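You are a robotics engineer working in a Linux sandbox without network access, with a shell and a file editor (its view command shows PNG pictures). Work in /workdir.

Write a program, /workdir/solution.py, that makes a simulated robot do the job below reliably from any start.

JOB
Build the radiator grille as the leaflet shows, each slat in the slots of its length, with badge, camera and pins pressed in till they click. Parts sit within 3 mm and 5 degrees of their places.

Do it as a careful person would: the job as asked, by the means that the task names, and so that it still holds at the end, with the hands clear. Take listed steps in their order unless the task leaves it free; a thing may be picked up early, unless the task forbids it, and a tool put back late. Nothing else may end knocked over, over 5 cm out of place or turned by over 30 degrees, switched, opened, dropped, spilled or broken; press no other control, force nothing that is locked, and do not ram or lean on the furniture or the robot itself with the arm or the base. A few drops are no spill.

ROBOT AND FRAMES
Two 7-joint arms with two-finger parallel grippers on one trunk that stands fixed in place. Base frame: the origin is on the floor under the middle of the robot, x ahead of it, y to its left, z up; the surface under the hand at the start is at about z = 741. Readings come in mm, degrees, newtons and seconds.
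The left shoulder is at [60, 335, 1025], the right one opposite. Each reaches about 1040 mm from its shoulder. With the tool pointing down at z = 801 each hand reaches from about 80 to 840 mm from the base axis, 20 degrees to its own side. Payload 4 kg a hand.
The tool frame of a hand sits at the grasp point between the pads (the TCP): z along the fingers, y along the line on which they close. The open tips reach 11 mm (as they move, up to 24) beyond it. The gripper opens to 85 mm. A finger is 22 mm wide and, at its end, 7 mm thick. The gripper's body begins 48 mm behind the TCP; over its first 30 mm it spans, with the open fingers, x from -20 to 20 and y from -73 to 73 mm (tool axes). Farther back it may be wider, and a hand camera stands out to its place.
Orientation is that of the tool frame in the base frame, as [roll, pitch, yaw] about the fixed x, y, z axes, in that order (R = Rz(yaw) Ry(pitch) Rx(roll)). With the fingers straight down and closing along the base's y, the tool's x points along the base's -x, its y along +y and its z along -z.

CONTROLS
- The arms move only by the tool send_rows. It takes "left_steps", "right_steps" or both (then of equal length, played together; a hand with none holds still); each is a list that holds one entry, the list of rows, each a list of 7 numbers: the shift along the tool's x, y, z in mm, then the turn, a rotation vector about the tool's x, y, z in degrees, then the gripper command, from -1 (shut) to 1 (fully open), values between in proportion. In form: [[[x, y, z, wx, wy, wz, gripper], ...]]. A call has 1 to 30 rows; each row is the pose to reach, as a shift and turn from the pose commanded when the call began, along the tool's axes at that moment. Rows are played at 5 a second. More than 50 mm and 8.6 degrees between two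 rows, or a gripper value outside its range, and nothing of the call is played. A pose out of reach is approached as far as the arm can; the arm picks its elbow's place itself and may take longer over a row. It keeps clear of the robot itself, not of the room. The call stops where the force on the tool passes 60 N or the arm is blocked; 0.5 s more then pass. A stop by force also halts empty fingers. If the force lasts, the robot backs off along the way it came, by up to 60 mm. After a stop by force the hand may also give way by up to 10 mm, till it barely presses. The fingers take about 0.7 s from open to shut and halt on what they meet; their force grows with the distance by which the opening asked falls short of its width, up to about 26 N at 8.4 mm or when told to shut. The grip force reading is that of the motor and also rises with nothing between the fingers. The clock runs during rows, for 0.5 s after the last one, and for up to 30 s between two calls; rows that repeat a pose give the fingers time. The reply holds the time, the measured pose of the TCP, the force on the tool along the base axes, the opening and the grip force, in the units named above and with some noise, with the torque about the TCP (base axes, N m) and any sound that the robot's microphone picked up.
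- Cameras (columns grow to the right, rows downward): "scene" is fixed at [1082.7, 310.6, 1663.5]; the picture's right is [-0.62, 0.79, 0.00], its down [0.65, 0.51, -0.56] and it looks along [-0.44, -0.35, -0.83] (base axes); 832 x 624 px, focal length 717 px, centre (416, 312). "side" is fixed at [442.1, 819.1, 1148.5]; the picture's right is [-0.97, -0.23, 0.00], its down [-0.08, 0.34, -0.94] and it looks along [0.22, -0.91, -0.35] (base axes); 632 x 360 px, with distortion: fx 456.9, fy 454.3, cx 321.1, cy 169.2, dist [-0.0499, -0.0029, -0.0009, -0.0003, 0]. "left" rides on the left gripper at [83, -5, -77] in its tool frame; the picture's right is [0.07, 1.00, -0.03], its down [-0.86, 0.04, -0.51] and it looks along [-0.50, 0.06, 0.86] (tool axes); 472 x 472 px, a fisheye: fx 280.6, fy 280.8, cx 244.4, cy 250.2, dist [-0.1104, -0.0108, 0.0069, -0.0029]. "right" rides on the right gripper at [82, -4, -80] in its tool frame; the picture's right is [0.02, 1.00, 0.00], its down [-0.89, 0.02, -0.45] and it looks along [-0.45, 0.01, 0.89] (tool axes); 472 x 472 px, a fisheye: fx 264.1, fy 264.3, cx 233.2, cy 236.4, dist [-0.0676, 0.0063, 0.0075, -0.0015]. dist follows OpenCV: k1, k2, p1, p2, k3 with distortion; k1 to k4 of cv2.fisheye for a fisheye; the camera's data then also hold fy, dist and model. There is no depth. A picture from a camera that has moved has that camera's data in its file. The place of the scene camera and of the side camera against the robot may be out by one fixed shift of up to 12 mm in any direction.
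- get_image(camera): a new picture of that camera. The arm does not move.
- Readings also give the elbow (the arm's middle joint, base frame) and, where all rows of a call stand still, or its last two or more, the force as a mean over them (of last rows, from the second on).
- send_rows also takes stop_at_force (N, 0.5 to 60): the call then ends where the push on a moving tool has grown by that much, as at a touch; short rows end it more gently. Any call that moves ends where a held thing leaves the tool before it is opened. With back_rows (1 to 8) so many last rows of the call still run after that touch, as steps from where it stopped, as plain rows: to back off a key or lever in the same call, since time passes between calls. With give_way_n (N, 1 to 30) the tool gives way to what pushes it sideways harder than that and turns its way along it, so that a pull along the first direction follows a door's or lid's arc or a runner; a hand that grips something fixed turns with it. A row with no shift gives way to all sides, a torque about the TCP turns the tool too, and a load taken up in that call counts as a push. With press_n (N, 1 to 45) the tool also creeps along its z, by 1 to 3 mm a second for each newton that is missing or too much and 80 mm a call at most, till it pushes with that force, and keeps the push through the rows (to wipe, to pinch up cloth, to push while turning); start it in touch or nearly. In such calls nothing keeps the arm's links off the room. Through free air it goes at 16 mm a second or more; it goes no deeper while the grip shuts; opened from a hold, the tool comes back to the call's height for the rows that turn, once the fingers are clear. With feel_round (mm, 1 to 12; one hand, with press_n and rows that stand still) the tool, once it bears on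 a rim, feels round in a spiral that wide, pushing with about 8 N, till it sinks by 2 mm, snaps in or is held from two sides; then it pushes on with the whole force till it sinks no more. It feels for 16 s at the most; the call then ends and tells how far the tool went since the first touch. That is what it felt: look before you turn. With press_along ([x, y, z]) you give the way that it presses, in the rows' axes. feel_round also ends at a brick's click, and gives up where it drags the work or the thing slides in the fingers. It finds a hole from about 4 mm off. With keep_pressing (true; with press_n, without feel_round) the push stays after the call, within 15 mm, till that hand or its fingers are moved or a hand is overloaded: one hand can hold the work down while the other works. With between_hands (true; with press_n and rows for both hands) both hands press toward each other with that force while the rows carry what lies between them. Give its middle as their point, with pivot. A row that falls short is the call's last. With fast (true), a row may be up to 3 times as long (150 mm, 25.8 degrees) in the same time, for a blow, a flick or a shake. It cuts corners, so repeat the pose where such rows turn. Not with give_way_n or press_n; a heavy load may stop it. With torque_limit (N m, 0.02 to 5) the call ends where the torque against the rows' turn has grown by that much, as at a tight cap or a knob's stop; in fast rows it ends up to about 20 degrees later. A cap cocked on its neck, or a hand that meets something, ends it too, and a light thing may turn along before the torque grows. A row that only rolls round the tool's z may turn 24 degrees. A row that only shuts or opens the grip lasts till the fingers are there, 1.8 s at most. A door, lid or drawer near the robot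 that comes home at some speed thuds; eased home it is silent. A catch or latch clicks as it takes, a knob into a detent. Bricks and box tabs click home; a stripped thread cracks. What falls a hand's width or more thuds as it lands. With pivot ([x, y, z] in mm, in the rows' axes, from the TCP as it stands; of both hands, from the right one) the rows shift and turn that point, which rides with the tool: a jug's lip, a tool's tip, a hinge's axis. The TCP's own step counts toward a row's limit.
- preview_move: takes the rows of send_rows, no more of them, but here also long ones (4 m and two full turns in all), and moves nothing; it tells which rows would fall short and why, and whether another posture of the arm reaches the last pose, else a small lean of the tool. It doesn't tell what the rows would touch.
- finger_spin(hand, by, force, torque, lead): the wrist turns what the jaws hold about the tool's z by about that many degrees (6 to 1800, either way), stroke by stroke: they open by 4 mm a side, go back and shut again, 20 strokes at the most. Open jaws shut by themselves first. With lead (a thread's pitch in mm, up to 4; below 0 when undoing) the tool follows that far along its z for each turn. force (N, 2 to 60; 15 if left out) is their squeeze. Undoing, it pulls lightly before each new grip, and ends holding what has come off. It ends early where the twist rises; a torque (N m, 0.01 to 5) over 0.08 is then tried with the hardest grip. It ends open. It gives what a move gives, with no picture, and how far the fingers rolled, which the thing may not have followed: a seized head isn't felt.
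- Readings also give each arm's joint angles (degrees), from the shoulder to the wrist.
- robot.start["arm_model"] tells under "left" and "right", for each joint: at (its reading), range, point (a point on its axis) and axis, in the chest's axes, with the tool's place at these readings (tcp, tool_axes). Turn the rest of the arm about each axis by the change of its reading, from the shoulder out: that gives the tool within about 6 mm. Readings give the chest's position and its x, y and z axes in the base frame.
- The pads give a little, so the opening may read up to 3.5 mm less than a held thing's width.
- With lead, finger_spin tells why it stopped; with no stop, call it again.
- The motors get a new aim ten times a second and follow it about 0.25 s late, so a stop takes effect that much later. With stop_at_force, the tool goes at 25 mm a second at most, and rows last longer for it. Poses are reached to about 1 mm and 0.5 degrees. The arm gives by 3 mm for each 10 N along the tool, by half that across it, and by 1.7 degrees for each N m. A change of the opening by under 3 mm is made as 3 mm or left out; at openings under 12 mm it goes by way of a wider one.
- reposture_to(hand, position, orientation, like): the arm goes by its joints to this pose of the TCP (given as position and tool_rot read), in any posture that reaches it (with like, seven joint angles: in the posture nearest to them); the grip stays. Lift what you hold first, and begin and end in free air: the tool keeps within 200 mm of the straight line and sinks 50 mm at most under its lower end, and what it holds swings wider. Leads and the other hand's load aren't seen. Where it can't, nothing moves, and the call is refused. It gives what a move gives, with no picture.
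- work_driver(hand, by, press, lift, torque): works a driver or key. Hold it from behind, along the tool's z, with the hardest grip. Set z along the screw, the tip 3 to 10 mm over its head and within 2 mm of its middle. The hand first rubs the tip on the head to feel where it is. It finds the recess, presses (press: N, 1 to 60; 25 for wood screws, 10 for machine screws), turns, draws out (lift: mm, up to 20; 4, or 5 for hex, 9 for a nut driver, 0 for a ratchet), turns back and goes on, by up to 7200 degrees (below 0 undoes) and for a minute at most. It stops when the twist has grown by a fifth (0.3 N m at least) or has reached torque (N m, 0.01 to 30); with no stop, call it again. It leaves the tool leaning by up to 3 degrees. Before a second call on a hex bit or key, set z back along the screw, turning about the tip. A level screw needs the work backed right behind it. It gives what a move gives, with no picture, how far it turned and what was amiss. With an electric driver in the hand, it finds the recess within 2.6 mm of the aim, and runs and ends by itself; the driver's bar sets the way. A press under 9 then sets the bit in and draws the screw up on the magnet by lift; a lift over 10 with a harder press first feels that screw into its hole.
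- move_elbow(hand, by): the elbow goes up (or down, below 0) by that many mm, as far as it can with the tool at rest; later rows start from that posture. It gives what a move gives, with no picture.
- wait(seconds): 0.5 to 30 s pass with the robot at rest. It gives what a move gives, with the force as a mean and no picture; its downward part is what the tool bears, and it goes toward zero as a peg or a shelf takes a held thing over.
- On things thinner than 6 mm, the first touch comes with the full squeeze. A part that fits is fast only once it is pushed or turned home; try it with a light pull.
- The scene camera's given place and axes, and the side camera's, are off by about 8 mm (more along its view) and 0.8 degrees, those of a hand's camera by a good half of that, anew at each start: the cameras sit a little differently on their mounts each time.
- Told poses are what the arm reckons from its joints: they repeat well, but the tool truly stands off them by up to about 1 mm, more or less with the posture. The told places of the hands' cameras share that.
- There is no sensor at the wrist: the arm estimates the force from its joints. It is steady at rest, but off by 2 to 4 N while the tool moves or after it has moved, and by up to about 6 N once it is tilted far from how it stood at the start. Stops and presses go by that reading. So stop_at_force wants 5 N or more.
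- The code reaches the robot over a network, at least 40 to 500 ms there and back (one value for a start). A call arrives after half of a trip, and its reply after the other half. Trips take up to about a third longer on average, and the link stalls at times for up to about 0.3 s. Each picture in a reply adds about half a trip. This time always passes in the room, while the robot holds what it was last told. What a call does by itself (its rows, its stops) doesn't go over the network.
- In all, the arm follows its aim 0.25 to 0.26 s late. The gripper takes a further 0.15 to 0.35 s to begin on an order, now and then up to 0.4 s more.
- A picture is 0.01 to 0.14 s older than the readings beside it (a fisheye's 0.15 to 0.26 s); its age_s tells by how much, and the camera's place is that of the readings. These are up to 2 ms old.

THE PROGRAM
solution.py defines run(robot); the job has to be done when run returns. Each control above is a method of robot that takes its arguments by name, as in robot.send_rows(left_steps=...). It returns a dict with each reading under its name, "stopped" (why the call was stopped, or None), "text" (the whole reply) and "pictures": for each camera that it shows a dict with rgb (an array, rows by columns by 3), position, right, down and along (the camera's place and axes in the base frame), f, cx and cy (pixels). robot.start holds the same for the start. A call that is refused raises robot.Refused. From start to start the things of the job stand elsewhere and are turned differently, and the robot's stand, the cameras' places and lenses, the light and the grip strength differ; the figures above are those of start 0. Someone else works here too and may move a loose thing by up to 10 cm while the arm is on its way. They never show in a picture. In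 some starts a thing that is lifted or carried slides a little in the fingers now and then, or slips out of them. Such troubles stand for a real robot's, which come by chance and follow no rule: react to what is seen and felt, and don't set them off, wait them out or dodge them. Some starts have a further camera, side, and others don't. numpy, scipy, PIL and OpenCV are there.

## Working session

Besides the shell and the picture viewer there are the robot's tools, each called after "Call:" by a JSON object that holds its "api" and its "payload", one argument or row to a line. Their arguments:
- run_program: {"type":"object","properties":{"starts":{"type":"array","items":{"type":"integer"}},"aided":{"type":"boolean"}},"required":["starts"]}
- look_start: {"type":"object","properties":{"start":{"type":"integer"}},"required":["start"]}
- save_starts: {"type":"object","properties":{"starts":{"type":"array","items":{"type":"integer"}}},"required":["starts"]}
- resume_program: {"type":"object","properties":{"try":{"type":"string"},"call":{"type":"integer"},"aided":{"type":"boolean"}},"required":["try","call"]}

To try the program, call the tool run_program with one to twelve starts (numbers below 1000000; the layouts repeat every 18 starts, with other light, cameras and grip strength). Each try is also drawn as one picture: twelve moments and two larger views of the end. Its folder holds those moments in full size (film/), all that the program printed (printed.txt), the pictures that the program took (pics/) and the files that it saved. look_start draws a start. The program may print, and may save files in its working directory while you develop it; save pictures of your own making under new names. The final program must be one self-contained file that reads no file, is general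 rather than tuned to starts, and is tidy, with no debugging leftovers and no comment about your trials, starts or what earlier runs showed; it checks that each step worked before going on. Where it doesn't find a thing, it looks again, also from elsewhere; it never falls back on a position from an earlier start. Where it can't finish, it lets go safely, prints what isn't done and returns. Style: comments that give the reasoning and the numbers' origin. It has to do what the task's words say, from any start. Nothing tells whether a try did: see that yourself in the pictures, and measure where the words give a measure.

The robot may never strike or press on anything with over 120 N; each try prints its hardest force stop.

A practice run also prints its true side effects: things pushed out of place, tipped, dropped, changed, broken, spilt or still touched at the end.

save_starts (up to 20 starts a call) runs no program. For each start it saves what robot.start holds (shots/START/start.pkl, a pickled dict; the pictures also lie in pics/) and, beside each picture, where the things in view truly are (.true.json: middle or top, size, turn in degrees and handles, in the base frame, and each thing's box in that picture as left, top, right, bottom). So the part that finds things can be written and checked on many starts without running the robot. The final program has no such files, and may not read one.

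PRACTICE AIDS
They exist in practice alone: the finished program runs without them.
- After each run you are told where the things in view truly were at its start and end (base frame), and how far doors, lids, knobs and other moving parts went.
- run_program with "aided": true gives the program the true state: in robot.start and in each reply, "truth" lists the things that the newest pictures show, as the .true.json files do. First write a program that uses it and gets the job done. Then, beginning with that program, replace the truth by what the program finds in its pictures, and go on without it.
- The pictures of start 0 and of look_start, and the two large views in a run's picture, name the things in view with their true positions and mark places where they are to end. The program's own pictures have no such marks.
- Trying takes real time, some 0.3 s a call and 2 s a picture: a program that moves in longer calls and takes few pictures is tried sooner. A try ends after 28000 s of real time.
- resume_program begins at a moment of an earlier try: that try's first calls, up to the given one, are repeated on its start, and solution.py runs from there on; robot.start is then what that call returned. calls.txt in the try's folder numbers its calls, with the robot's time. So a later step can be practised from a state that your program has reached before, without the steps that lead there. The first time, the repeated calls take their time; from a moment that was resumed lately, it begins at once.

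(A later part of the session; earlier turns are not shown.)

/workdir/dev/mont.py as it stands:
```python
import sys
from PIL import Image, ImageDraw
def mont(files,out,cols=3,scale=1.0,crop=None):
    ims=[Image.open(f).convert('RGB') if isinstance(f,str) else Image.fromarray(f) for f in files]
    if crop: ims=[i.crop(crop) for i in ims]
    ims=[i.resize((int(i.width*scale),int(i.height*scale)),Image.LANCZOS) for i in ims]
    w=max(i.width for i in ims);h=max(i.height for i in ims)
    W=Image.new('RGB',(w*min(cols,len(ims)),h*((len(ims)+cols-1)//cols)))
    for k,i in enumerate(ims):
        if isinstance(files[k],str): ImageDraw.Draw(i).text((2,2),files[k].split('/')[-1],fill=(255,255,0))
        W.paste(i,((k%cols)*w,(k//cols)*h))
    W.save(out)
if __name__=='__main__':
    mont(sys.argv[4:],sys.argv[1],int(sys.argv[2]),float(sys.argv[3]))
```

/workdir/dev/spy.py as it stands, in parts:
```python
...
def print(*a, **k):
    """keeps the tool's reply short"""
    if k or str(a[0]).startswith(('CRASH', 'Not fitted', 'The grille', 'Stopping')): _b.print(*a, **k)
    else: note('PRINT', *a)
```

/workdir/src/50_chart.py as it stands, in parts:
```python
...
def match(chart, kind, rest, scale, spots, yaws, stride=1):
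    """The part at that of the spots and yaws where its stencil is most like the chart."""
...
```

```bash
cd /workdir && cat src/30_view.py src/40_shapes.py src/45_parts.py
```

```text
# ----------------------------------------------------------------------------------------------
# Pictures
# ----------------------------------------------------------------------------------------------

def sample(image, uv):
    """The image's values at these pixel places (any shape by 2)."""
    flat = np.asarray(uv, np.float32).reshape(-1, 2)
    count = len(flat)
    flat = np.pad(flat, ((0, 1024 - count % 1024), (0, 0))).reshape(-1, 1024, 2)
    values = cv2.remap(image, flat, None, cv2.INTER_LINEAR, borderMode=cv2.BORDER_REPLICATE)
    return values.reshape(-1)[:count].reshape(np.shape(uv)[:-1])


def blur(image, sigma):
    return cv2.GaussianBlur(image, (0, 0), sigma)


def disc(radius):
    return cv2.getStructuringElement(cv2.MORPH_ELLIPSE, (2 * int(radius) + 1,) * 2)


def level_grid(area, z, pitch):
    """Points on a level plane; area is (x from, x to, y from, y to), rows run along x."""
    x, y = np.meshgrid(np.arange(area[0], area[1], pitch), np.arange(area[2], area[3], pitch),
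                       indexing="ij")
    return np.stack([x, y, np.full(x.shape, z)], -1).astype(float)


class View:
    """A picture of a hand's fisheye camera, with where it was taken from."""

    RIM = math.radians(52)     # the picture turns black a little beyond this angle

    def __init__(self, picture, hand):
        axes = np.array([picture["right"], picture["down"], picture["along"]], float).T
        self.told = Frame(picture["position"], Rotation.from_matrix(axes).as_matrix())
        self.hand, self.tool, self.gap = hand, hand.pose, hand.gap
        self.focal = np.array([picture["f"], picture["fy"]])
        self.centre = np.array([picture["cx"], picture["cy"]]) - 0.5
        self.bend = np.poly1d([*picture["dist"][3::-1], 1.0])
        self.rgb = np.asarray(picture["rgb"])
        rgb = self.rgb.astype(np.float32)
        self.grey = rgb.mean(-1)
        # Wood has far more red than blue; the black and the chrome parts have about as much.
        self.warmth = (rgb[..., 0] - rgb[..., 2]) / (rgb[..., 0] + rgb[..., 2] + 20)
        self.sheen = rgb[..., 2] - 0.45 * rgb[..., 0]      # about zero for both wood and black
        self.ruddy = 2 * rgb[..., 0] - rgb[..., 2]         # higher for wood than for grey or black
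        self.toned = None

    @property
    def camera(self):
        return self.told * self.hand.correction

    def project(self, points):
        q = self.camera.local(points)
        angle = np.minimum(np.arctan2(norm(q[..., :2]), q[..., 2]), 1.3)
        return unit(q[..., :2]) * (angle * self.bend(angle ** 2))[..., None] * self.focal + self.centre

    def rays(self, uv):
        """Unit sight lines in the base frame."""
        q = (np.asarray(uv, float) - self.centre) / self.focal
        angle = bent = norm(q)
        for _ in range(10):
            angle = np.minimum(bent / self.bend(angle ** 2), 1.3)
        ray = np.concatenate([unit(q) * np.sin(angle)[..., None], np.cos(angle)[..., None]], -1)
        return ray @ self.camera.R.T

    def sees(self, points):
        """Which points are inside the picture and not behind the hand's own fingers."""
        points = np.asarray(points, float)
        uv = self.project(points)
        seen = ((uv > 2) & (uv < np.array(self.grey.shape[::-1]) - 3)).all(-1)
        seen &= unit(self.camera.local(points))[..., 2] > math.cos(self.RIM)
        eye, local = self.tool.local(self.camera.p), self.tool.local(points[seen])
        half = self.gap / 2
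        tip = tip_length(self.gap) + 2
        hidden = crosses_box(eye, local, [-21, -80, -200], [21, 80, tip - 36])
        for flip in ([1, 1, 1], [1, -1, 1]):
            hidden |= crosses_box(eye * flip, local * flip, [-PAD_HALF - 1, half - 1, -40],
                                  [PAD_HALF + 1, half + FINGER + 2, tip])
        seen[seen] = ~hidden
        return seen

    def wood(self, table):
        """The bare table's grey value and warmth in this picture."""
        x, y = self.camera.p[:2]
        points = level_grid((max(x - 250, 420), x + 250, y - 250, y + 250), table, 6)
        uv = self.project(points[self.sees(points)])
        grey, warmth = sample(self.grey, uv), sample(self.warmth, uv)
        warm = warmth > 0.6 * np.percentile(warmth, 90)
        return np.median(grey[warm]), np.median(warmth[warm])

    def tones(self, table):
        """How much each pixel looks black, like chrome, like either, or blue (0 to 1)."""
        if self.toned is None:
            level, warm = self.wood(table)
            shade, warmth = blur(self.grey, 0.6) / level, blur(self.warmth, 0.7)
            plain = np.clip((0.72 - warmth / warm) / 0.3, 0, 1)
            # Shadows are dark too, but stay warm: only the fringe of what is plain counts as black.
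            black = np.clip((1.2 - shade * (1 + warmth / warm)) / 0.4, 0, 1)
            black *= cv2.dilate(np.maximum(plain, shade < 0.25) * black, disc(2))
            self.toned = [black, plain * np.clip((shade - 0.35) / 0.3, 0, 1), np.maximum(plain, black),
                          np.clip(-warmth / 0.08, 0, 1)]
        return self.toned


# ----------------------------------------------------------------------------------------------
# Calibration: the wood's grain has to lie at the same place from wherever the hand looks at it
# ----------------------------------------------------------------------------------------------

def grain(view, points, pitch):
    """The table's fine pattern on a level grid, and a mask of where bare table is seen."""
    level, warm = view.wood(points[0, 0, 2])
    uv = view.project(points)
    grey = sample(blur(view.grey, 0.45 * pitch), uv)
    bare = view.sees(points) & (unit(view.camera.p - points)[..., 2] > 0.6)
    bare &= (sample(blur(view.warmth, 1), uv) > 0.55 * warm) & (grey > 0.45 * level)
    bare = cv2.erode(bare.astype(np.float32), disc(4 / pitch))
    fine, coarse = (blur(np.log(grey + 4) * bare, s) / (blur(bare, s) + 1e-4) for s in (1.1, 4))
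    return np.clip(fine - coarse, -0.04, 0.04) * bare, bare


def match_patch(window, patch):
    """A patch's shift from the window's middle and a matrix that weighs it, or None."""
    score = cv2.matchTemplate(window, patch, cv2.TM_CCOEFF_NORMED).astype(float)
    u, v = np.unravel_index(score.argmax(), score.shape)
    if score[u, v] < 0.55 or not (0 < u < len(score) - 1 and 0 < v < len(score) - 1):
        return None
    s = score[u - 1:u + 2, v - 1:v + 2]
    slope = np.array([s[2, 1] - s[0, 1], s[1, 2] - s[1, 0]]) / 2
    cross = (s[0, 2] + s[2, 0] - s[0, 0] - s[2, 2]) / 4
    sharp = np.array([[2 * s[1, 1] - s[0, 1] - s[2, 1], cross],
                      [cross, 2 * s[1, 1] - s[1, 0] - s[1, 2]]])
    if np.linalg.eigvalsh(sharp)[0] < 0.004:       # plain stripes don't fix a place
        return None
    shift = np.array([u, v]) - len(score) // 2 + np.clip(np.linalg.solve(sharp, slope), -1, 1)
    return shift, np.linalg.cholesky(sharp / (1.05 - s[1, 1])).T


def match_grain(views, points, pitch, half, search):
    """Pairs of sight lines (camera axes) that meet the same spot of the table."""
    grains, cameras = [grain(v, points, pitch) for v in views], [v.camera for v in views]
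    pairs, wide = [], half + search
    for r in range(wide, points.shape[0] - wide, 3 * half // 2):
        for c in range(wide, points.shape[1] - wide, 3 * half // 2):
            patch = np.s_[r - half:r + half + 1, c - half:c + half + 1]
            window = np.s_[r - wide:r + wide + 1, c - wide:c + wide + 1]
            seeing = [i for i, (_, bare) in enumerate(grains) if bare[patch].mean() > 0.8]
            for i, j in itertools.combinations(seeing, 2):
                found = match_patch(grains[j][0][window], grains[i][0][patch])
                if found:
                    there = points[r, c] + [*found[0] * pitch, 0]
                    pairs.append((i, j, cameras[i].local(points[r, c]), cameras[j].local(there),
                                  found[1]))
    if len(pairs) < 60:
        raise Failed("too little of the table's grain is seen to calibrate a camera")
    return [np.array(column) for column in zip(*pairs)]


def calibrate(hand, views, table):
    """Sets the hand's camera correction and returns the table's height."""
    told_p, told_R = np.array([v.told.p for v in views]), np.array([v.told.R for v in views])
    middle = told_p[:, 1].mean()
    x = np.array([0, 0, 0, 0, 0, 0, table], float)
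    # Coarse to fine: grid pitch in mm, half a patch and the search in cells, outlier scale.
    for pitch, half, search, scale in ((2, 14, 12, 1.5), (1.2, 16, 5, 0.4), (0.9, 20, 3, 0.25)):
        points = level_grid((380, 900, middle - 330, middle + 330), x[6], pitch)
        first, second, ray_a, ray_b, weight = match_grain(views, points, pitch, half, search)

        def mismatch(x):
            axes, eyes = told_R @ Rotation.from_rotvec(x[3:6] / 100).as_matrix(), told_p + told_R @ x[:3]
            spots = []
            for index, ray in ((first, ray_a), (second, ray_b)):
                ray = np.einsum("nij,nj->ni", axes[index], ray)
                spots.append(eyes[index, :2] + ray[:, :2] * ((x[6] - eyes[index, 2]) / ray[:, 2])[:, None])
            return np.einsum("nij,nj->ni", weight, spots[0] - spots[1]).ravel()

        for loss in ("soft_l1", "cauchy"):
            x = least_squares(mismatch, x, loss=loss, f_scale=scale).x
        hand.correction = Frame(x[:3], Rotation.from_rotvec(x[3:6] / 100).as_matrix())
    return x[6]


# ----------------------------------------------------------------------------------------------
# Shapes, and fitting their edges to pictures
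# ----------------------------------------------------------------------------------------------

# How an edge shows: as a dark body's outline, as a top face over a darker wall, as the border of
# a chrome face, or round a dark spot in a light face.
OUTLINE, CREASE, SHINE, SPOT = range(4)
# How a body looks from above, in the order of View.tones.
BLACK, CHROME, GREY, BLUE = range(4)


def mirrored(half):
    """A closed anticlockwise outline from its left half, given from far to near."""
    return np.array([*half, *[(x, -y) for x, y in half[::-1] if y]], float)


def box(near, far, half_width):
    return mirrored([(far, half_width), (near, half_width)])


def circle(radius, x=0.0, y=0.0, step=15):
    angles = np.radians(np.arange(0, 360, step))
    return radius * np.stack([np.cos(angles), np.sin(angles)], -1) + [x, y]


def lifted(outline, z):
    return np.column_stack([outline, np.full(len(outline), z)]).astype(float)


def rim(outline, z, face=UP, spacing=2.0):
    """Samples of a level edge: place, direction, the level face's normal, the wall's normal."""
    samples, corners = [], lifted(outline, z)
    for a, b in zip(corners, np.roll(corners, -1, 0)):
        count, along = max(1, round(norm(b - a) / spacing)), unit(b - a)
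        samples += [(a + (b - a) * (k + 1) / (count + 1), along, face, np.cross(along, UP))
                    for k in range(count)]
    return np.array(samples)


class Prism:
    """A convex outline drawn up between two heights."""

    def __init__(self, outline, low, high, tone=BLACK):
        self.outline, self.low, self.high, self.tone = outline, low, high, tone
        self.corners = np.vstack([lifted(outline, low), lifted(outline, high)])
        corners = lifted(outline, 0)
        self.walls = np.cross(unit(np.roll(corners, -1, 0) - corners), UP)
        self.normals = np.vstack([self.walls, UP, -UP])
        self.offsets = np.array([*(self.walls * corners).sum(1), high, -low])

    def edges(self):
        upright = [((*corner, z), UP, self.walls[i - 1], self.walls[i])
                   for i, corner in enumerate(self.outline)
                   for z in np.arange(self.low + 1, self.high - 0.5, 1.5)]
        return np.vstack([rim(self.outline, self.high), rim(self.outline, self.low, -UP), upright])

    def entry(self, eye, points):
        """Where the sight lines enter it, as a share of the way to the points; inf if they miss."""
        slope = (points - eye) @ self.normals.T
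        share = (self.offsets - self.normals @ eye) / np.where(np.abs(slope) < 1e-9, 1e-9, slope)
        enter = np.where(slope < 0, share, 0).max(-1)
        return np.where(enter < np.where(slope < 0, np.inf, share).min(-1), enter, np.inf)


class Shape:
    """A part at scale 1: its bodies, and the edges that show in pictures."""

    def __init__(self, *bodies, outline=(), crease=(), shine=(), spot=()):
        self.bodies = bodies
        outline = [*outline, *(body.edges() for body in bodies if body.tone in (BLACK, GREY))]
        groups = [(kind, edges) for kind, group in enumerate((outline, crease, shine, spot))
                  for edges in group]
        self.edges = np.vstack([edges for _, edges in groups])
        self.kinds = np.concatenate([np.full(len(edges), kind) for kind, edges in groups])

    def on_black(self):
        """The same without its outline, which doesn't show against the base."""
        return Shape(shine=[self.edges[self.kinds == SHINE]], spot=[self.edges[self.kinds == SPOT]])

    def entry(self, eye, points, tones=(BLACK, CHROME, GREY, BLUE)):
        entries = [body.entry(eye, points) for body in self.bodies if body.tone in tones]
        return np.min([np.full(len(points), np.inf), *entries], 0)

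    def showing(self, eye):
        """The edges seen from this eye: place, direction, the way across from light to dark, kind."""
        place, along, first, second = self.edges.transpose(1, 0, 2)
        sight = unit(eye - place)
        a, b = (first * sight).sum(1), (second * sight).sum(1)
        across = unit(np.cross(along, sight))
        outward = np.where((self.kinds == OUTLINE)[:, None], first + second, second)
        across *= np.sign((across * outward).sum(1))[:, None]
        shown = np.choose(self.kinds, [a * b < 0, (a > 0.3) & (b > 0.08), a > 0.3, a > 0.3])
        free = shown & (self.kinds == OUTLINE)
        inside = place[free] - across[free]
        shown[free] = np.isinf(self.entry(eye, place[free] + across[free])) & (
            self.entry(eye, inside, (BLACK, GREY)) <= self.entry(eye, inside, (CHROME,)))
        across[self.kinds == OUTLINE] *= -1
        return place[shown], along[shown], across[shown], self.kinds[shown]


def find_edges(view, shape, pose, scale, reach, hiders):
    """Looks up to reach mm across each edge for its step in brightness."""
    eye = view.camera.p
    local, along, across, kinds = shape.showing(pose.local(eye) / scale)
    place, along, across = pose(local * scale), along @ pose.R.T, across @ pose.R.T
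    seen = view.sees(place)
    for other, frame in hiders:
        for aside in (-1.5, 1.5):
            points = frame.local(place[seen] + aside * across[seen]) / scale
            seen[seen] = other.entry(frame.local(eye) / scale, points) > 1
    local, place, along, across, kinds = (a[seen] for a in (local, place, along, across, kinds))
    if not len(place):
        return np.zeros((0, 11))
    pixel = norm(place - eye) / view.focal[0]
    count = math.ceil(2 * reach / np.median(pixel)) + 1
    steps = np.arange(-count - 3, count + 4) / 2
    uv = view.project(place)
    du, dv = (view.project(place + way * pixel[:, None]) - uv for way in (across, along))
    uv = uv[:, None, None] + du[:, None, None] * steps[:, None, None] + dv[:, None, None] * [[-1], [0], [1]]
    profile = np.choose(kinds[:, None], [sample(image, uv).mean(-1) for image in
                                         (view.ruddy, view.grey, view.sheen, view.grey)])
    fall = cv2.filter2D(profile, -1, np.array([[1, 2, 2, 0, -2, -2, -1]]) / 4)[:, 3:-3]
    rows = np.arange(len(fall))
    best = (fall * (1 - 0.5 * np.linspace(-1, 1, fall.shape[1]) ** 2))[:, 1:-1].argmax(1) + 1
    for _ in range(2):
        best = np.clip(best + np.argmax([fall[rows, best + k] for k in (-1, 0, 1)], 0) - 1, 1, 2 * count - 1)
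    before, peak, after = (fall[rows, best + k] for k in (-1, 0, 1))
    offset = (best - count + np.clip((after - before) / (2 * (2 * peak - before - after) + 1e-6), -1, 1)) / 2
    # A step counts fully once the dark side is a quarter darker and the step stands out of the grain.
    clear = np.clip(peak / (0.25 * np.abs(profile[rows, best]) + 3), 0, 1) ** 2 * (peak >= np.maximum(before, after))
    return np.column_stack([local, place + across * (offset * pixel)[:, None], across, pixel, clear])


class Fit:
    """A shape's pose (and scale) that lays its edges on those in the pictures.

    doubt tells how far the guess may be off: x, y, z in mm and turns about them in degrees, in
    the guess's own axes, then the scale in percent. hiders are (shape, pose) pairs in the way.
    resting is the shape's pose within the fitted frame, for a part that has fallen over.
    """

    def __init__(self, views, shape, guess, scale, doubt, reaches=(4, 2, 1), hiders=(),
                 resting=Frame([0, 0, 0])):
        doubt = np.maximum(np.pad(np.array(doubt, float), (0, 7 - len(doubt))), 1e-3)
        doubt[3:] *= [*[math.radians(1)] * 3, 0.01]
        self.pose, self.scale, x = guess, scale, np.zeros(7)
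        for reach in reaches:
            pose = self.pose * Frame(resting.p * self.scale, resting.R)
            found = np.vstack([find_edges(v, shape, pose, self.scale, reach, hiders) for v in views])
            local, seen = resting(found[:, :3]), guess.local(found[:, 3:6])
            across = found[:, 6:9] @ guess.R
            pixel, clear = found[:, 9], found[:, 10]
            for tolerance in np.geomspace(reach, reach / 4, 8):
                arm = Rotation.from_rotvec(x[3:6]).apply(local * scale * (1 + x[6]))
                miss = ((arm + x[:3] - seen) * across).sum(1)
                slopes = np.column_stack([across, np.cross(arm, across), (arm * across).sum(1)])
                weight = clear / pixel ** 2 / (1 + (miss / np.maximum(tolerance, pixel / 2)) ** 2) / 2
                matrix = slopes.T @ (slopes * weight[:, None]) + np.diag(doubt ** -2)
                x -= np.linalg.solve(matrix, slopes.T @ (weight * miss) + x / doubt ** 2)
            self.pose = guess * Frame(x[:3], Rotation.from_rotvec(x[3:6]).as_matrix())
            self.scale = scale * (1 + x[6])
        agrees = clear * (np.abs(miss) < np.maximum(0.7, 1.2 * pixel))
        self.score = agrees.sum() / (len(found) + 2)


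def best_fit(fits):
    return max(fits, key=lambda fit: fit.score, default=None)


# ----------------------------------------------------------------------------------------------
# The grille, in mm at scale 1, as measured in close pictures. All parts share one scale.
# ----------------------------------------------------------------------------------------------

# Base coordinates: x away from the robot, origin on the base's top, midway along the line on
# which the far slots end.
BASE_TOP = 23.0
SLAT_LENGTHS = {"longest slat": 94.2, "long slat": 87.9, "medium slat": 80.0, "short slat": 70.2,
                "shortest slat": 59.1}
SLOTS = [(40.2 + 25 * i, length + 1.8) for i, length in enumerate(SLAT_LENGTHS.values())]
SLOT_FLOOR = -8.0                                # where the foot of a seated slat or bar is
PIN_HOLES = [(5.2, 0.0), (-90.6, 80.8), (-90.6, -80.8), (5.2, 127.7), (5.2, -127.7)]
BASE_OUTLINE = mirrored([(16, 165.2), (-2.9, 184.2), (-43.1, 184.2), (-63.4, 173.9), (-87.4, 123.4),
                         (-102.2, 82.3), (-114.1, 38.5), (-119.3, 0)])
LUGS = [box(-118, 36, 13) + [0, y] for y in (-119, 119)]     # by which it is screwed to the table
BAR_X, BAR_TOP = -51.5, 18.5
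BAR_BODY = mirrored([(38.8, 15.4), (37.3, 18.8), (33.8, 20.2), (-33.8, 20.2), (-37.3, 18.8), (-38.8, 15.4)])
BAR_HOLES = {"badge": (15.2, 4.7), "camera": (-24.0, 5.5)}   # x on the bar, radius
SURROUND_X, SURROUND_FOOT, SURROUND_TOP = -52.3, 1.2, 11.0
SURROUND_OUTER = mirrored([(63.6, 162.3), (47.3, 178.5), (9.8, 178.5), (-6.6, 170.3), (-30, 121),
                           (-46.5, 77.6), (-56.2, 37.9), (-62, 0)])
SURROUND_INNER = mirrored([(47.3, 155), (41.5, 161), (13.6, 161), (4.5, 156), (-13.5, 119),
                           (-28.8, 79.4), (-39.7, 38.8), (-46, 0)])
# The two wooden racks: their outline, and the parts along their y.
RACKS = [(box(-16.5, 16.5, 84), [("pin", 31.8 * k) for k in range(-2, 3)]),
         (box(-23, 23, 57) + [0, 3], [("camera", -27.8), ("badge", 27.8)])]
RACK_FLOOR = 5.0


def hole(x, y, radius, z):
    return rim(circle(radius, x, y)[::-1], z)


def base_shape():
    far, near = [(0, 9.4), (-6.5, 9.4)], [(-96.5, 5.6), (2 * BAR_X, 5.6)]
    for y, length in SLOTS:
        far += [(-6.5, y - 3.8), (0, y - 3.8), (0, y + 3.8), (-6.5, y + 3.8)]
        notch = mirrored([(6.5 - length, 7), (6.5 - length, 3.8), (-length, 3.8)])
        near = [*notch + [0, y], *near]
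    opening = mirrored(far + [(-6.5, 159.2), (-44, 159.2)] + near)
    return Shape(outline=[rim(BASE_OUTLINE, 2.5, spacing=5)],
                 crease=[rim(opening[::-1], 0), *(hole(x, y, 3.2, 0)[::2] for x, y in PIN_HOLES)])


def slat_shape(length):
    """A black strip whose ends are the tabs, a black foot, and the chrome with its bright ridge."""
    end = length / 2
    return Shape(Prism(box(-end, end, 2.7), 2, 9), Prism(box(12 - end, end - 12, 4.5), 0, 11),
                 Prism(box(12 - end, end - 12, 4.5), 11, 21, CHROME),
                 shine=[rim(box(13.7 - end, end - 13.7, 3.5), 21.5, spacing=3)])


BASE = base_shape()
SURROUND = Shape(shine=[rim(SURROUND_OUTER, SURROUND_TOP, spacing=4),
                        rim(SURROUND_INNER[::-1], SURROUND_TOP, spacing=4)],
                 spot=[hole(x - SURROUND_X, y, 3.5, SURROUND_TOP) for x, y in PIN_HOLES])
# A loose part's origin is under its middle, at its lowest point.
SHAPES = {name: slat_shape(length) for name, length in SLAT_LENGTHS.items()} | {
    "centre bar": Shape(Prism(BAR_BODY, 0, BAR_TOP, GREY), Prism(box(0, 50.5, 8.2), 2, 9),
                        Prism(box(-50.5, 0, 4.5), 2, 9),
                        spot=[hole(x, 0, radius, BAR_TOP) for x, radius in BAR_HOLES.values()]),
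    "pin": Shape(Prism(circle(6), 18, 28), Prism(circle(2.5, step=30), 0, 18)),
    "camera": Shape(Prism(circle(8), 10, 22, GREY), Prism(circle(3, step=30), 0, 10, GREY),
                    spot=[hole(0, 0, 5.1, 22)]),
    "badge": Shape(Prism(circle(18), 10, 17, CHROME), Prism(circle(15), 17, 18, BLUE),
                   Prism(circle(3, step=30), 0, 10, CHROME),
                   shine=[rim(circle(17.7), 11, -UP)], spot=[hole(0, 0, 15.6, 17.5)]),
}
CRESTS = {name: 23.0 for name in SLAT_LENGTHS} | {"centre bar": BAR_TOP}     # heights by touch
ROUND = ("pin", "camera", "badge")               # a head on a stem, pressed in till it clicks
# The ways in which a part can come to rest on the table, as lean and roll.
UPRIGHT, ON_HEAD = (0, 0), (0, 180)
RESTS = {name: [UPRIGHT, (0, 90)] for name in SLAT_LENGTHS} | {
    "centre bar": [UPRIGHT, (0, 90), (0, -90)], "pin": [UPRIGHT, (-90, 0), ON_HEAD],
    "camera": [UPRIGHT, (-90, 0), ON_HEAD], "badge": [UPRIGHT, (-34, 0), ON_HEAD]}
# How each is held: its width, the height of the fingers' lowest corner, and how far ahead of the
# part's middle the fingertips' middle is.
GRIPS = {name: (10.3, 6, 0) for name in SLAT_LENGTHS} | {
    "centre bar": (40.5, 5, 0), "surround": (18.6, 2.5, 26),
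    "pin": (11.8, 18, 4), "camera": (16, 11, 3), "badge": (36.2, 11, 6)}


class Seat:
    """A place in the grille, in base coordinates, and the kind of part that belongs there.

    The part is brought in from the gate, beside the base, since what falls between the slats
    can hardly be got out again.
    """

    def __init__(self, kind, *place):
        self.kind, self.place, self.filled = kind, np.array(place, float), False
        x, y, _ = place
        edge = np.interp(-abs(y), -BASE_OUTLINE[2:8, 1], BASE_OUTLINE[2:8, 0])
        reach = SHAPES[kind].edges[:, 0, 0].max() if kind in SHAPES else 0
        self.gate = np.array([edge - max(reach, 20) - 5, y, 0])


def stem(kind):
    return SHAPES[kind].bodies[0].low


def tallness(kind):
    return max(body.high for body in SHAPES[kind].bodies)


def leaflet_steps():
    """The leaflet's order: bar, slats from the middle outward, surround, pins, badge and camera."""
    return [Seat("centre bar", BAR_X, 0, SLOT_FLOOR),
            *(Seat(kind, -length / 2, side * y, SLOT_FLOOR)
              for kind, (y, length) in zip(SLAT_LENGTHS, SLOTS) for side in (1, -1)),
            Seat("surround", SURROUND_X, 0, SURROUND_FOOT),
            *(Seat("pin", x, y, SURROUND_FOOT + SURROUND_TOP - stem("pin")) for x, y in PIN_HOLES),
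            *(Seat(kind, BAR_X + x, 0, SLOT_FLOOR + BAR_TOP - stem(kind))
              for kind, (x, _) in BAR_HOLES.items())]
```

```bash
cd /workdir && cat dev/chaos.py dev/spy.py dev/resume.py dev/build.py dev/calls.py dev/story.py dev/ed.py
```

```text
# ---- drops parts on purpose, at a random moment of their way ----
import random as _random
P_DROP, KINDS, SEED = 0.3, None, 1
_rng = _random.Random(); _arm = {}; _done = set()
_deliver, _move = Job.deliver, Hand.move
def deliver(self, hand, seat, held, target):
    if not _done: _rng.seed(SEED + int(self.robot.start['left_position'][0] * 10))
    if seat not in _done and (not KINDS or seat.kind.split()[-1] in KINDS) and _rng.random() < P_DROP:
        _arm['left'] = _rng.uniform(0, 150 + 1.3 * norm(target.p - hand.pose.p)); _arm['kind'] = seat.kind
    _done.add(seat)
    try: return _deliver(self, hand, seat, held, target)
    finally: _arm.clear()
def move(self, *goals, opening=None, step=ROW_MM):
    if _arm and self.holds:
        poses = self.path(goals, step); last = self.aim
        for i, p in enumerate(poses):
            _arm['left'] -= norm((p.p - last.p) * [1, 1, 3]); last = p
            if _arm['left'] < 0:
                kind = _arm['kind']; _arm.clear()
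                if i > 24: play({self: poses[:i - 20]}); poses = poses[i - 20:]; i = 20
                ps = (poses + [poses[-1]] * 3)[:i + 3]; rows = self.rows(ps)
                for r in rows[max(i - 1, 0):]: r[6] = 2 * (self.gap + 8) / OPEN - 1
                self.read(self.robot.send_rows(**{self.name + '_steps': [rows]})); self.aim = self.pose; self.holds = False
                self.opening = self.gap
                T = _CALLS[-1][2].get('truth') or []
                note('CHAOS', kind, self.pose.p, [(t['centre'], t['yaw'], t['tilt']) for t in (T['things'] if isinstance(T, dict) else T) if kind in t['name'] and norm(t['centre'] - self.pose.p) < 150])
                raise Dropped('chaos')
    return _move(self, *goals, opening=opening, step=step)
Job.deliver, Hand.move = deliver, move


# ---- development harness (not part of the final program) ----
import pickle as _pickle, traceback as _tb, time as _time
_F = None
_CALLS = []
def note(*a):
    global _F
    if _F is None: _F = open('notes.txt', 'w')
    f = lambda v: (np.round(v, 2).tolist() if isinstance(v, (np.ndarray, float, np.floating)) else
                   f'<{np.round(v.p, 2).tolist()} {v.yaw:.2f}>' if isinstance(v, Frame) else v)
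    print(f"[{len(_CALLS)}]", " ".join(map(str, map(f, a))).replace("np.float64", ""), file=_F, flush=True)
class _Spy:
    def __init__(s, robot):
        s._r = robot; s.start = robot.start; s.Refused = robot.Refused; s.truth = robot.start.get('truth')
    def __getattr__(s, name):
        def call(**kw):
            try: r = getattr(s._r, name)(**kw)
            except s._r.Refused as e:
                _CALLS.append((name, kw, {'refused': str(e)})); note('REFUSED', name, e); raise
            k = dict(r); k['pictures'] = {c: {a: b for a, b in p.items() if a != 'rgb'} for c, p in (r.get('pictures') or {}).items()}
            _CALLS.append((name, kw, k))
            if r.get('truth') and name == 'get_image': s.truth = r['truth']
            ex = {a: b for a, b in r.items() if a not in s.start and 'allow' not in a and 'mean force' not in a and a not in ('taken', 'truth')}
            ex = {a: b for a, b in ex.items() if not a.startswith('stopped in') and a != 'stops so far'}
            if ex or r.get('stopped'): note('  reply', (r.get('stopped') or '').split(';')[0].replace('the force on the tool changed by as much as was asked', 'touch'), ex or '')
            return r
        return call
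_ROBOT = []
def tr(p, kind=''):
    T = _ROBOT[0].truth or [] if _ROBOT else []
    if isinstance(T, dict): T = T['things']
    T = [t for t in T if kind in t['name']]
    if T:
        t = min(T, key=lambda t: norm(np.array(t['centre']) - p)); return t['name'], t['centre'], t['yaw'], t['tilt'], t['foot_top_z'][0]
_STATES = {}
def checkpoint(job):
    sc = job.scene; F = lambda f: f and (f.p, f.R); T = lambda ts: [(t.kind, F(t.place), t.rest, t.likeness, t.width) for t in ts]
    _STATES[len(_CALLS)] = dict(things=T(sc.things), surround=F(sc.surround), filled=[s.filled for s in job.seats], opening={h.name: h.opening for h in job.hands})
    if 'grey' not in _STATES: _STATES['grey'] = np.packbits(np.abs(sc.chart.layer(8)[GREY]) > .4)
    _pickle.dump(dict(table=sc.table, S=sc.scale, rough=F(sc.base), racks=[F(r) for r in sc.racks], base={h.name: F(h.base) for h in job.hands}, corr={h.name: F(h.correction) for h in job.hands}, at=_STATES), open('state.pkl', 'wb'))
    return 'CHECKPOINT %d' % sum(s.filled for s in job.seats)
def racks_of(st):
    if 'racks' in st: return [Frame(*f) for f in st['racks']]
    so = [Frame(*f) for k, f, *_ in st['sockets']]
    return [Frame(np.mean([s.p for s in g], 0), so[0].R).at_height(st['table']) for g in (so[:5], so[5:])]
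def verdict(job):
    """end pictures for judging"""
    if job.scene.base is None: return
    for h in job.hands:
        h.look_from(h.base([-45, 70 * h.side, 215]), h.base.yaw, 15)
        h.look_from(h.base([-260, 60 * h.side, 130]), h.base.yaw, 55); h.park()
    return 'END'
_run = run
def run(robot):
    t = _time.process_time()
    _ROBOT[:] = [_Spy(robot)]
    try: _run(_ROBOT[0])
    except Exception: note(_tb.format_exc()); print('CRASH', _tb.format_exc()[-120:])
    finally:
        note('cpu', _time.process_time() - t)
        if not hasattr(robot, 'replay_marker') or robot.replay_marker is not True:
            _pickle.dump((dict(robot.start, pictures={}), _CALLS), open('log.pkl', 'wb'))
import builtins as _b
def print(*a, **k):
    """keeps the tool's reply short"""
    if k or str(a[0]).startswith(('CRASH', 'Not fitted', 'The grille', 'Stopping')): _b.print(*a, **k)
    else: note('PRINT', *a)
def saved(robot,call):
    import base64,pickle
    model,st=pickle.loads(base64.b64decode(_SAVED)); robot.start=dict(robot.start,arm_model=model); st=pickle.loads(st)
    job=Job(robot); sc=job.scene; at=st['at'][max(k for k in st['at'] if k!='grey' and k<=call)]
    def T(ts):
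        out=[]
        for k,f,r,l,w in ts: t=Thing(k,Frame(*f),r,l,k in ROUND); t.width=w; out.append(t)
        return out
    for h in job.hands: h.correction=Frame(*st['corr'][h.name]); h.base=Frame(*st['base'][h.name]); h.opening=at['opening'][h.name]
    sc.table,sc.scale,sc.base,sc.racks,sc.things=st['table'],st['S'],Frame(*st['rough']),racks_of(st),T(at['things'])
    sc.surround=at['surround'] and Frame(*at['surround'])
    for s,f in zip(job.seats,at['filled']): s.filled=f
    sc.chart=Chart([],sc.table,TABLE_AREA,2); sh=sc.chart.points.shape[:2]
    sc.chart.layers[8]=np.array([np.unpackbits(st['at']['grey'])[:sh[0]*sh[1]].reshape(sh)]*4,np.float32)
    return job
import sys,glob,re
def source(extra=None,final=False):
    s=''.join(open(f).read() for f in sorted(glob.glob('/workdir/src/*.py')))
    if final: return ''.join(l for l in s.splitlines(True) if not re.match(r'\s*note\(',l)).rstrip()+'\n'
    if extra:
        s+=open(extra).read()
        if len(sys.argv)>2:
            import pickle,base64
            d='/workdir/runs/'+sys.argv[2]; start=pickle.load(open(d+'/log.pkl','rb'))[0]
            s+='\n_SAVED=%r\n'%base64.b64encode(pickle.dumps((start['arm_model'],open(d+'/state.pkl','rb').read())))
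            s+=open('/workdir/dev/resume.py').read()
    return s+open('/workdir/dev/spy.py').read()
if __name__=='__main__':
    a=sys.argv[1] if len(sys.argv)>1 else None
    s=source(None,True) if a=='final' else source(a)
    from lint import lint; lint(s,a=='final'); open('/workdir/solution.py','w').write(s); print(len(s.splitlines()),'lines')
import pickle,sys,numpy as np
s,c=pickle.load(open('/workdir/runs/'+sys.argv[1]+'/log.pkl','rb'))
for a in sys.argv[2:]:
    lo,hi=(map(int,a.split('-')) if '-' in a else (int(a),)*2)
    for i in range(lo,hi+1):
        n,kw,r=c[i-1]
        hs=[h for h in('left','right') if h+'_steps' in kw or kw.get('hand')==h]
        if n=='get_image': print(i,n,kw['camera']); continue
        for h in hs:
            print(i,h,len(kw.get(h+'_steps',[[]])[0]),{k:v for k,v in kw.items() if 'steps' not in k and 'along' not in k},'t',r.get('time_s'),r.get(h+'_position'),r.get(h+'_tool_rot'),'F',r.get(h+'_force'),'T',r.get(h+'_wrist_torque'),'gap',r.get(h+'_finger_gap'),(r.get('stopped') or '')[:40])
import sys,glob,re
for f in sorted(glob.glob('/workdir/runs/'+sys.argv[1]+'/notes.txt')):
    cur=None
    for l in list(open(f))+['[0] FAILED']:
        m=re.match(r'\[(\d+)\] (\S+) ?(.*)',l)
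        if not m: continue
        c,tag,rest=int(m[1]),m[2],m[3]
        if not cur and tag in('CHAOS','PRINT'):
            cur=dict(c=c,what=re.sub(r'\.\d+','',re.sub(r' \[[^\[\]]*\] \[',' [',rest,1))[:62],n={}); continue
        if cur and tag in('FETCH','HANDOVER','stock','PRINT','STAND'): cur['n'][tag[0]]=cur['n'].get(tag[0],0)+1
        if cur and tag in('CHECKPOINT','FAILED'):
            print(f.split('/')[-2][9:],cur['c'],cur['what'],''.join(f'{k}{v}' for k,v in cur['n'].items()),'->',c if c else 'FAILED'); cur=None
import glob
def rep(a,b,n=1):
    fs=[f for f in glob.glob('/workdir/src/*.py') if a in open(f).read()]
    assert len(fs)==1,(fs,a); s=open(fs[0]).read(); assert s.count(a)==n,(s.count(a),a); open(fs[0],'w').write(s.replace(a,b))
def between(a,b,new):
    """replaces from a (included) up to b (excluded)"""
    fs=[f for f in glob.glob('/workdir/src/*.py') if a in open(f).read()]
    assert len(fs)==1,(fs,a); s=open(fs[0]).read(); i=s.index(a); j=s.index(b,i+1); open(fs[0],'w').write(s[:i]+new+s[j:])
```

```bash
cd /workdir && cat dev/lib.py; python dev/story.py '025_start30' | tail -20; grep -n "" runs/025_start30/notes.txt | awk -F: '$0 ~ /^[0-9]+:(6[2-9][0-9]|7[0-4][0-9]) /' | cut -c1-260 | head -70
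```

```text
"""offline: the program's names, plus loading of runs"""
import sys,os,glob,pickle,json,time
sys.path.insert(0,'/workdir/dev')
from build import source
from mont import mont
_p=f'/tmp/sol_{os.getpid()}.py'; open(_p,'w').write(source().replace('_run = run','_run = globals().get("run")'))
exec(compile(open(_p).read(),_p,'exec'))
from PIL import Image
np.set_printoptions(suppress=True,linewidth=170,precision=2)
_F=sys.stdout; print=_b.print
class Replay:
    replay_marker=True
    class Refused(Exception): pass
    class End(BaseException): pass
    def __init__(s,d):
        s.d=d if d.startswith('/') else '/workdir/runs/'+d
        s.start,s.calls=pickle.load(open(s.d+'/log.pkl','rb')); s.i=0
        fs=sorted((f for f in glob.glob(s.d+'/pics/*.png') if not os.path.basename(f).startswith('000_')),key=lambda f:int(os.path.basename(f).split('_')[0]))
        idx=[i for i,c in enumerate(s.calls) if c[0]=='get_image']
        s.files=dict(zip(idx,fs[len(fs)-len(idx):] if len(fs)>len(idx) else fs))
    def reply(s,i):
        n,kw,r=s.calls[i]
        if n=='get_image':
            r=dict(r,pictures={c:dict(p,rgb=np.array(Image.open(s.files[i]).convert('RGB'))) for c,p in r['pictures'].items()})
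        return r
    def __getattr__(s,name):
        def call(**kw):
            if s.i>=len(s.calls) or s.calls[s.i][0]!=name: raise s.End(f'replay ends at {s.i}')
            s.i+=1
            r=s.reply(s.i-1)
            if 'refused' in r: raise s.Refused(r['refused'])
            return r
        return call
def load(d,upto=10**9,only=None):
    """hands and {call number: View}"""
    r=Replay(d); H={n:Hand(r,n) for n in('left','right')}; V={}
    for i,(n,kw,rep) in enumerate(r.calls[:upto]):
        if n=='get_image' and kw['camera'] in H:
            if only is not None and i+1 not in only and len(H[kw['camera']].mounts)>10: continue
            r.i=i; V[i+1]=H[kw['camera']].look(); V[i+1].truth=rep.get('truth')
        elif 'left_position' in rep:
            for h in H.values(): h.read(rep)
    return r,H,V
def truth(start):
    d={}
    for f in glob.glob(f'/workdir/shots/{start%18}/pics/*.true.json'):
        for t in json.load(open(f))['things']: d[(t['name'],tuple(t['centre']))]=t
    return list(d.values())
def top(view,frame,box,res=.2,gamma=.6,ticks=10,axes=((0,-1,0),(1,0,0))):
    """rectified picture; right=-y, up=x of the frame; box=(u0,u1,v0,v1)"""
    us=np.arange(box[0],box[1],res); vs=np.arange(box[3],box[2],-res)
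    P=frame(us[None,:,None]*np.array(axes[0],float)+vs[:,None,None]*np.array(axes[1],float))
    im=cv2.remap(view.rgb,view.project(P).astype(np.float32),None,cv2.INTER_CUBIC)
    im=(255*(im/255.)**gamma).astype(np.uint8)
    if ticks:
      for v in range(int(np.ceil(box[2]/ticks))*ticks,int(box[3])+1,ticks):
        r=int(round((box[3]-v)/res)); cv2.putText(im,str(v),(0,r+4),0,.35,(0,0,255))
        for u in range(int(np.ceil(box[0]/ticks))*ticks,int(box[1])+1,ticks):
            k=int(round((u-box[0])/res)); cv2.circle(im,(k,r),1,(0,255,255),-1); cv2.putText(im,str(u),(k-10,10),0,.35,(0,0,255))
    return im
def overlay(view,fit_or_shape,pose=None,scale=None,zoom=3,pad=15,hiders=(),gamma=.7,crop=True):
    shape=fit_or_shape
    f=find_edges(view,shape,pose,scale,1.2,hiders)
    im=cv2.resize((255*(view.rgb/255.)**gamma).astype(np.uint8),None,fx=zoom,fy=zoom,interpolation=cv2.INTER_CUBIC)
    if not len(f): return im
    P=pose(f[:,:3]*scale); uv=(view.project(P)+.5)*zoom-.5; miss=((P-f[:,3:6])*f[:,6:9]).sum(1)
    for (u,v),m,c,px in zip(uv,miss,f[:,10],f[:,9]):
        cv2.circle(im,(int(round(u)),int(round(v))),1,(0,255,0) if c>.5 and abs(m)<max(.7,1.2*px) else (255,0,0),-1)
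    if not crop: return im
    a=np.maximum(uv.min(0)-pad*zoom,0).astype(int); b=(uv.max(0)+pad*zoom).astype(int)
    return np.ascontiguousarray(im[a[1]:b[1],a[0]:b[0]])
def survey(s):
    H,V=pickle.load(open(f'/tmp/sv{s}.pkl','rb'))
    for v in V.values(): v.sheen=v.rgb[...,2]-np.float32(.45)*v.rgb[...,0]; v.toned=None
    return [v for v in V.values() if v.gap>50],np.mean([h.table for h in H.values()])
def loadrun(d,**k):
    r,H,V=load(d,**k); st=pickle.load(open(r.d+'/state.pkl','rb'))
    for n,h in H.items(): h.correction=Frame(*st['corr'][n]); h.base=Frame(*st['base'][n])
    return r,H,V,st
def measured(view,shape,pose,scale,hiders=(),reach=1.5):
    """rows: model point (3), seen point at the same height (2), mirrored to y>=0"""
    f=find_edges(view,shape,pose,scale,reach,hiders); f=f[f[:,10]>.7]
    e=pose.local(view.camera.p)/scale; q=pose.local(f[:,3:6])/scale
    q=e+(q-e)*((f[:,2]-e[2])/(q[:,2]-e[2]))[:,None]
    return np.column_stack([f[:,:3],q[:,:2]])
def fold(M): M=M.copy(); s=np.where(M[:,1]<0,-1,1); M[:,1]*=s; M[:,4]*=s; return M
def fitcircle(M,c,r=5):
    q=M[norm(M[:,:2]-c)<r][:,3:]
    return least_squares(lambda x:norm(q-x[:2])-x[2],[*c,r*.7],loss='soft_l1',f_scale=.3).x
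def fitpoly(M,half,z):
    """moves the corners of a half outline onto the seen points"""
    half=np.array(half,float); M=M[np.abs(M[:,2]-z)<.01]
    def segs(h): o=mirrored([tuple(p) for p in h]); return o,np.roll(o,-1,0)
    a,b=segs(half); t=np.clip(((M[:,None,:2]-a)*(b-a)).sum(-1)/((b-a)**2).sum(-1),0,1); d=norm(a+t[...,None]*(b-a)-M[:,None,:2]); k=d.argmin(1); ok=d.min(1)<.1; q=M[ok,3:]; k=k[ok]
    def res(x):
        h=half+x.reshape(-1,2)*np.column_stack([np.ones(len(half)),half[:,1]!=0]); a,b=segs(h); u=unit(b-a)[k]; w=q-a[k]
        return np.r_[u[:,0]*w[:,1]-u[:,1]*w[:,0],x*.3]
    return (half+least_squares(res,np.zeros(half.size),loss='soft_l1',f_scale=.3).x.reshape(-1,2)).round(1).tolist()
def scene_of(d,lo,hi,call=None):
    """a Scene from the pictures lo..hi of a run"""
    r,H,V,st=loadrun(d,upto=hi,only=range(lo,hi+1)); seats=leaflet_steps(); sc=Scene(list(H.values()),seats)
    sc.table,sc.scale,sc.base=st['table'],st['S'],Frame(*st['rough'])
    sc.racks=racks_of(st); sc.things=[Thing(k,Frame(p(np.multiply([0,y,RACK_FLOOR],sc.scale)),sc.base.R),sure=True) for p,(_,ps) in zip(sc.racks,RACKS) for k,y in ps]
    ks=[k for k in st['at'] if k!='grey' and k<=lo]
    if ks:
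        at=st['at'][max(ks)]
        for s,f in zip(seats,at['filled']): s.filled=f
        sc.things=[Thing(k,Frame(*f),r_,l,k in ROUND) for k,f,r_,l,w in at['things']]
    sc.chart=Chart([v for k,v in V.items() if lo<=k<=hi],sc.table,TABLE_AREA,2); sc.V=V
    return sc
def show_stock(sc,f='v/a.png'):
    L=sc.chart.layer(8); im=np.stack([np.abs(L[GREY]),np.abs(sc.chart.layer(24)[GREY]),sc.known(sc.chart)*.5],-1); im=cv2.resize(np.uint8(255*np.clip(im,0,1)),None,fx=1.5,fy=1.5)
    for t in sc.things:
        r,c=sc.chart.cells(t.place.p); cv2.circle(im,(int(c*1.5),int(r*1.5)),12,(0,255,255) if t.kind else (255,0,255),1)
    Image.fromarray(im[::-1,::-1]).save(f)
30 152 long slat [([589, -165, 753], 177, 92)] P2F4s1H1 -> 260
30 305 short slat [([528, 141, 754], -79, 0)] P1s1 -> 354
30 399 shortest slat: it slipped out of the fingers. s1 -> 449
30 631 camera [([571, 39, 751], 73, 90)] P5s2F12 -> FAILED/workdir/dev/story.py:9: DeprecationWarning: 'count' is passed as positional argument
  cur=dict(c=c,what=re.sub(r'\.\d+','',re.sub(r' \[[^\[\]]*\] \[',' [',rest,1))[:62],n={}); continue
```

```bash
cd /workdir && cat > dev/n.py <<'E'
import sys,re
lo,hi=map(int,sys.argv[2].split('-')); w=int(sys.argv[3]) if len(sys.argv)>3 else 230
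for l in open('/workdir/runs/'+sys.argv[1]+'/notes.txt'):
    m=re.match(r'\[(\d+)\]',l)
    if m and lo<=int(m[1])<=hi: print(l.rstrip()[:w])
E
python dev/n.py 025_start30 628-760
```

```text
[629] grip 17.7 17.24 [0.45, -0.14, -0.31]
[631] CHAOS camera [624.4, 84.4, 831.9] [([571.0, 39.0, 751.0], 73.0, 90)]
[631] PRINT camera: chaos.
[635] changes []
[635] LOST camera ('front camera', [564.0, 17.0, 751.0], -107.0, 90, 739.0)
[663] stock [('camera', -90, 562.0, 17.0, 0.91)]
[667] round [((0, 0), (0.32)), ((-90, 0), (0.62)), ((0, 180), (0.31))]
[667] INSPECT camera -> camera (-90, 0) <[563.15, 17.26, 741.89] -25.36> 0.62 ('front camera', [564.0, 17.0, 751.0], -107.0, 90, 739.0)
[670] FETCH [-0.55, 0.24, -0.05] 18.4
[679] round [((0, 0), (0.21)), ((-90, 0), (0.52)), ((0, 180), (0.34))]
[679] INSPECT None -> camera (-90, 0) <[500.56, 280.25, 742.83] -0.88> 0.52 ('front camera', [501.0, 280.0, 750.0], -83.0, 90, 739.0)
[683] round [((0, 0), (0.3)), ((-90, 0), (0.59)), ((0, 180), (0.21))]
[683] INSPECT camera -> camera (-90, 0) <[500.45, 280.38, 742.47] -3.58> 0.59 ('front camera', [501.0, 280.0, 750.0], -83.0, 90, 739.0)
[686] grip 19.2 17.24 [0.16, 0.21, -0.1]
[689]   reply stopped in row 11 (left hand): touch
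[695] round [((0, 0), (0.83)), ((-90, 0), (0.48)), ((0, 180), (0.85))]
[695] INSPECT None -> camera (0, 180) <[495.7, 280.27, 750.04] 1.09> 0.85 ('front camera', [496.0, 281.0, 753.0], 133.0, 0, 741.0)
[699] round [((0, 0), (0.85)), ((-90, 0), (0.52)), ((0, 180), (0.87))]
[699] INSPECT camera -> camera (0, 180) <[495.66, 280.27, 750.17] 1.09> 0.87 ('front camera', [496.0, 281.0, 753.0], 133.0, 0, 741.0)
[702] grip 17.7 17.24 [0.02, -0.47, 0.0]
[705]   reply stopped in row 13 (left hand): touch
[711] round [((0, 0), (0.37)), ((-90, 0), (0.6)), ((0, 180), (0.55))]
[711] INSPECT None -> camera (-90, 0) <[500.28, 279.17, 746.77] 107.06> 0.6 ('front camera', [501.0, 280.0, 750.0], 41.0, 70, 735.0)
[715] round [((0, 0), (0.34)), ((-90, 0), (0.6)), ((0, 180), (0.55))]
[715] INSPECT camera -> camera (-90, 0) <[500.48, 279.23, 746.08] 106.78> 0.6 ('front camera', [501.0, 280.0, 750.0], 41.0, 70, 735.0)
[718] FETCH [0.62, -0.33, -0.45] 18.1
[727] round [((0, 0), (0.26)), ((-90, 0), (0.62)), ((0, 180), (0.35))]
[727] INSPECT None -> camera (-90, 0) <[502.0, 283.17, 742.81] 40.99> 0.62 ('front camera', [503.0, 284.0, 751.0], -42.0, 90, 738.0)
[731] round [((0, 0), (0.22)), ((-90, 0), (0.61)), ((0, 180), (0.49))]
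[731] INSPECT camera -> camera (-90, 0) <[502.2, 283.25, 743.04] 40.59> 0.61 ('front camera', [503.0, 284.0, 751.0], -42.0, 90, 738.0)
[734] FETCH [0.0, 0.15, -0.25] 18.4
[743] round [((0, 0), (0.26)), ((-90, 0), (0.56)), ((0, 180), (0.27))]
[743] INSPECT None -> camera (-90, 0) <[499.89, 279.82, 742.1] -1.15> 0.56 ('front camera', [500.0, 280.0, 750.0], -84.0, 90, 738.0)
[747] round [((0, 0), (0.23)), ((-90, 0), (0.58)), ((0, 180), (0.28))]
[747] INSPECT camera -> camera (-90, 0) <[500.02, 280.12, 742.33] -5.20> 0.58 ('front camera', [500.0, 280.0, 750.0], -84.0, 90, 738.0)
[750] grip 19.2 17.24 [0.23, 0.27, -0.3]
[753]   reply stopped in row 11 (left hand): touch
[759] round [((0, 0), (0.85)), ((-90, 0), (0.48)), ((0, 180), (0.9))]
[759] INSPECT None -> camera (0, 180) <[495.31, 280.66, 749.99] 1.09> 0.9 ('front camera', [495.0, 281.0, 753.0], -115.0, 0, 741.0)
```

```bash
cd /workdir && python dev/n.py 025_start41 700-810
```

```text
[702] grip 36.5 36.55 [0.3, -0.15, 0.31]
[704] CHAOS badge [672.9, 233.6, 832.1] [([648.0, 285.0, 756.0], -89.0, 180)]
[704] PRINT badge: chaos.
[708] changes []
[708] LOST badge ('ring badge', [648.0, 285.0, 756.0], -89.0, 180, 747.0)
[736] stock [('badge', 180, 647.0, 285.0, 0.95)]
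[740] round [((0, 0), (0.06)), ((-34, 0), (0.11)), ((0, 180), (0.87))]
[740] INSPECT badge -> badge (0, 180) <[647.27, 284.81, 747.8] 2.91> 0.87 ('ring badge', [648.0, 285.0, 756.0], -89.0, 180, 747.0)
[743] FETCH [0.43, -0.51, 0.01] 36.9
[752] round [((0, 0), (0.09)), ((-34, 0), (0.19)), ((0, 180), (0.87))]
[752] INSPECT None -> badge (0, 180) <[499.9, 280.19, 747.82] 2.91> 0.87 ('ring badge', [501.0, 280.0, 756.0], -89.0, 180, 747.0)
[756] round [((0, 0), (0.09)), ((-34, 0), (0.16)), ((0, 180), (0.97))]
[756] INSPECT badge -> badge (0, 180) <[499.91, 280.33, 747.85] 2.91> 0.97 ('ring badge', [501.0, 280.0, 756.0], -89.0, 180, 747.0)
[759] grip 36.5 36.55 [0.51, -0.03, 0.25]
[762]   reply stopped in row 12 (left hand): touch
[768] round [((0, 0), (0.14)), ((-34, 0), (0.21)), ((0, 180), (0.12))]
[768] INSPECT None -> None (0, 0) <[495.32, 279.07, 746.8] 22.38> 0 ('ring badge', [497.0, 281.0, 766.0], -160.0, 90, 745.0)
[772] round [((0, 0), (0.17)), ((-34, 0), (0.22)), ((0, 180), (0.13))]
[772] INSPECT None -> None (0, 0) <[496.14, 279.47, 746.8] 21.00> 0 ('ring badge', [497.0, 281.0, 766.0], -160.0, 90, 745.0)
[775] FETCH [-0.24, -0.07, -0.13] 18.4
[784] round [((0, 0), (0.09)), ((-34, 0), (0.18)), ((0, 180), (0.08))]
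[784] INSPECT None -> None (0, 0) <[517.55, 285.16, 746.8] 14.34> 0 ('ring badge', [516.0, 286.0, 766.0], -160.0, 90, 740.0)
[788] round [((0, 0), (0.19)), ((-34, 0), (0.21)), ((0, 180), (0.17))]
[788] INSPECT None -> None (0, 0) <[515.24, 284.61, 746.8] 22.20> 0 ('ring badge', [516.0, 286.0, 766.0], -160.0, 90, 740.0)
[791] FETCH [0.26, -0.51, 0.07] 18.4
[800] round [((0, 0), (0.15)), ((-34, 0), (0.22)), ((0, 180), (0.11))]
[800] INSPECT None -> None (0, 0) <[500.76, 278.96, 746.8] 23.72> 0 ('ring badge', [501.0, 280.0, 766.0], -158.0, 90, 740.0)
[804] round [((0, 0), (0.17)), ((-34, 0), (0.2)), ((0, 180), (0.14))]
[804] INSPECT None -> None (0, 0) <[500.43, 278.99, 746.8] 24.40> 0 ('ring badge', [501.0, 280.0, 766.0], -158.0, 90, 740.0)
[807] FETCH [0.17, -0.59, 0.29] 18.4
```

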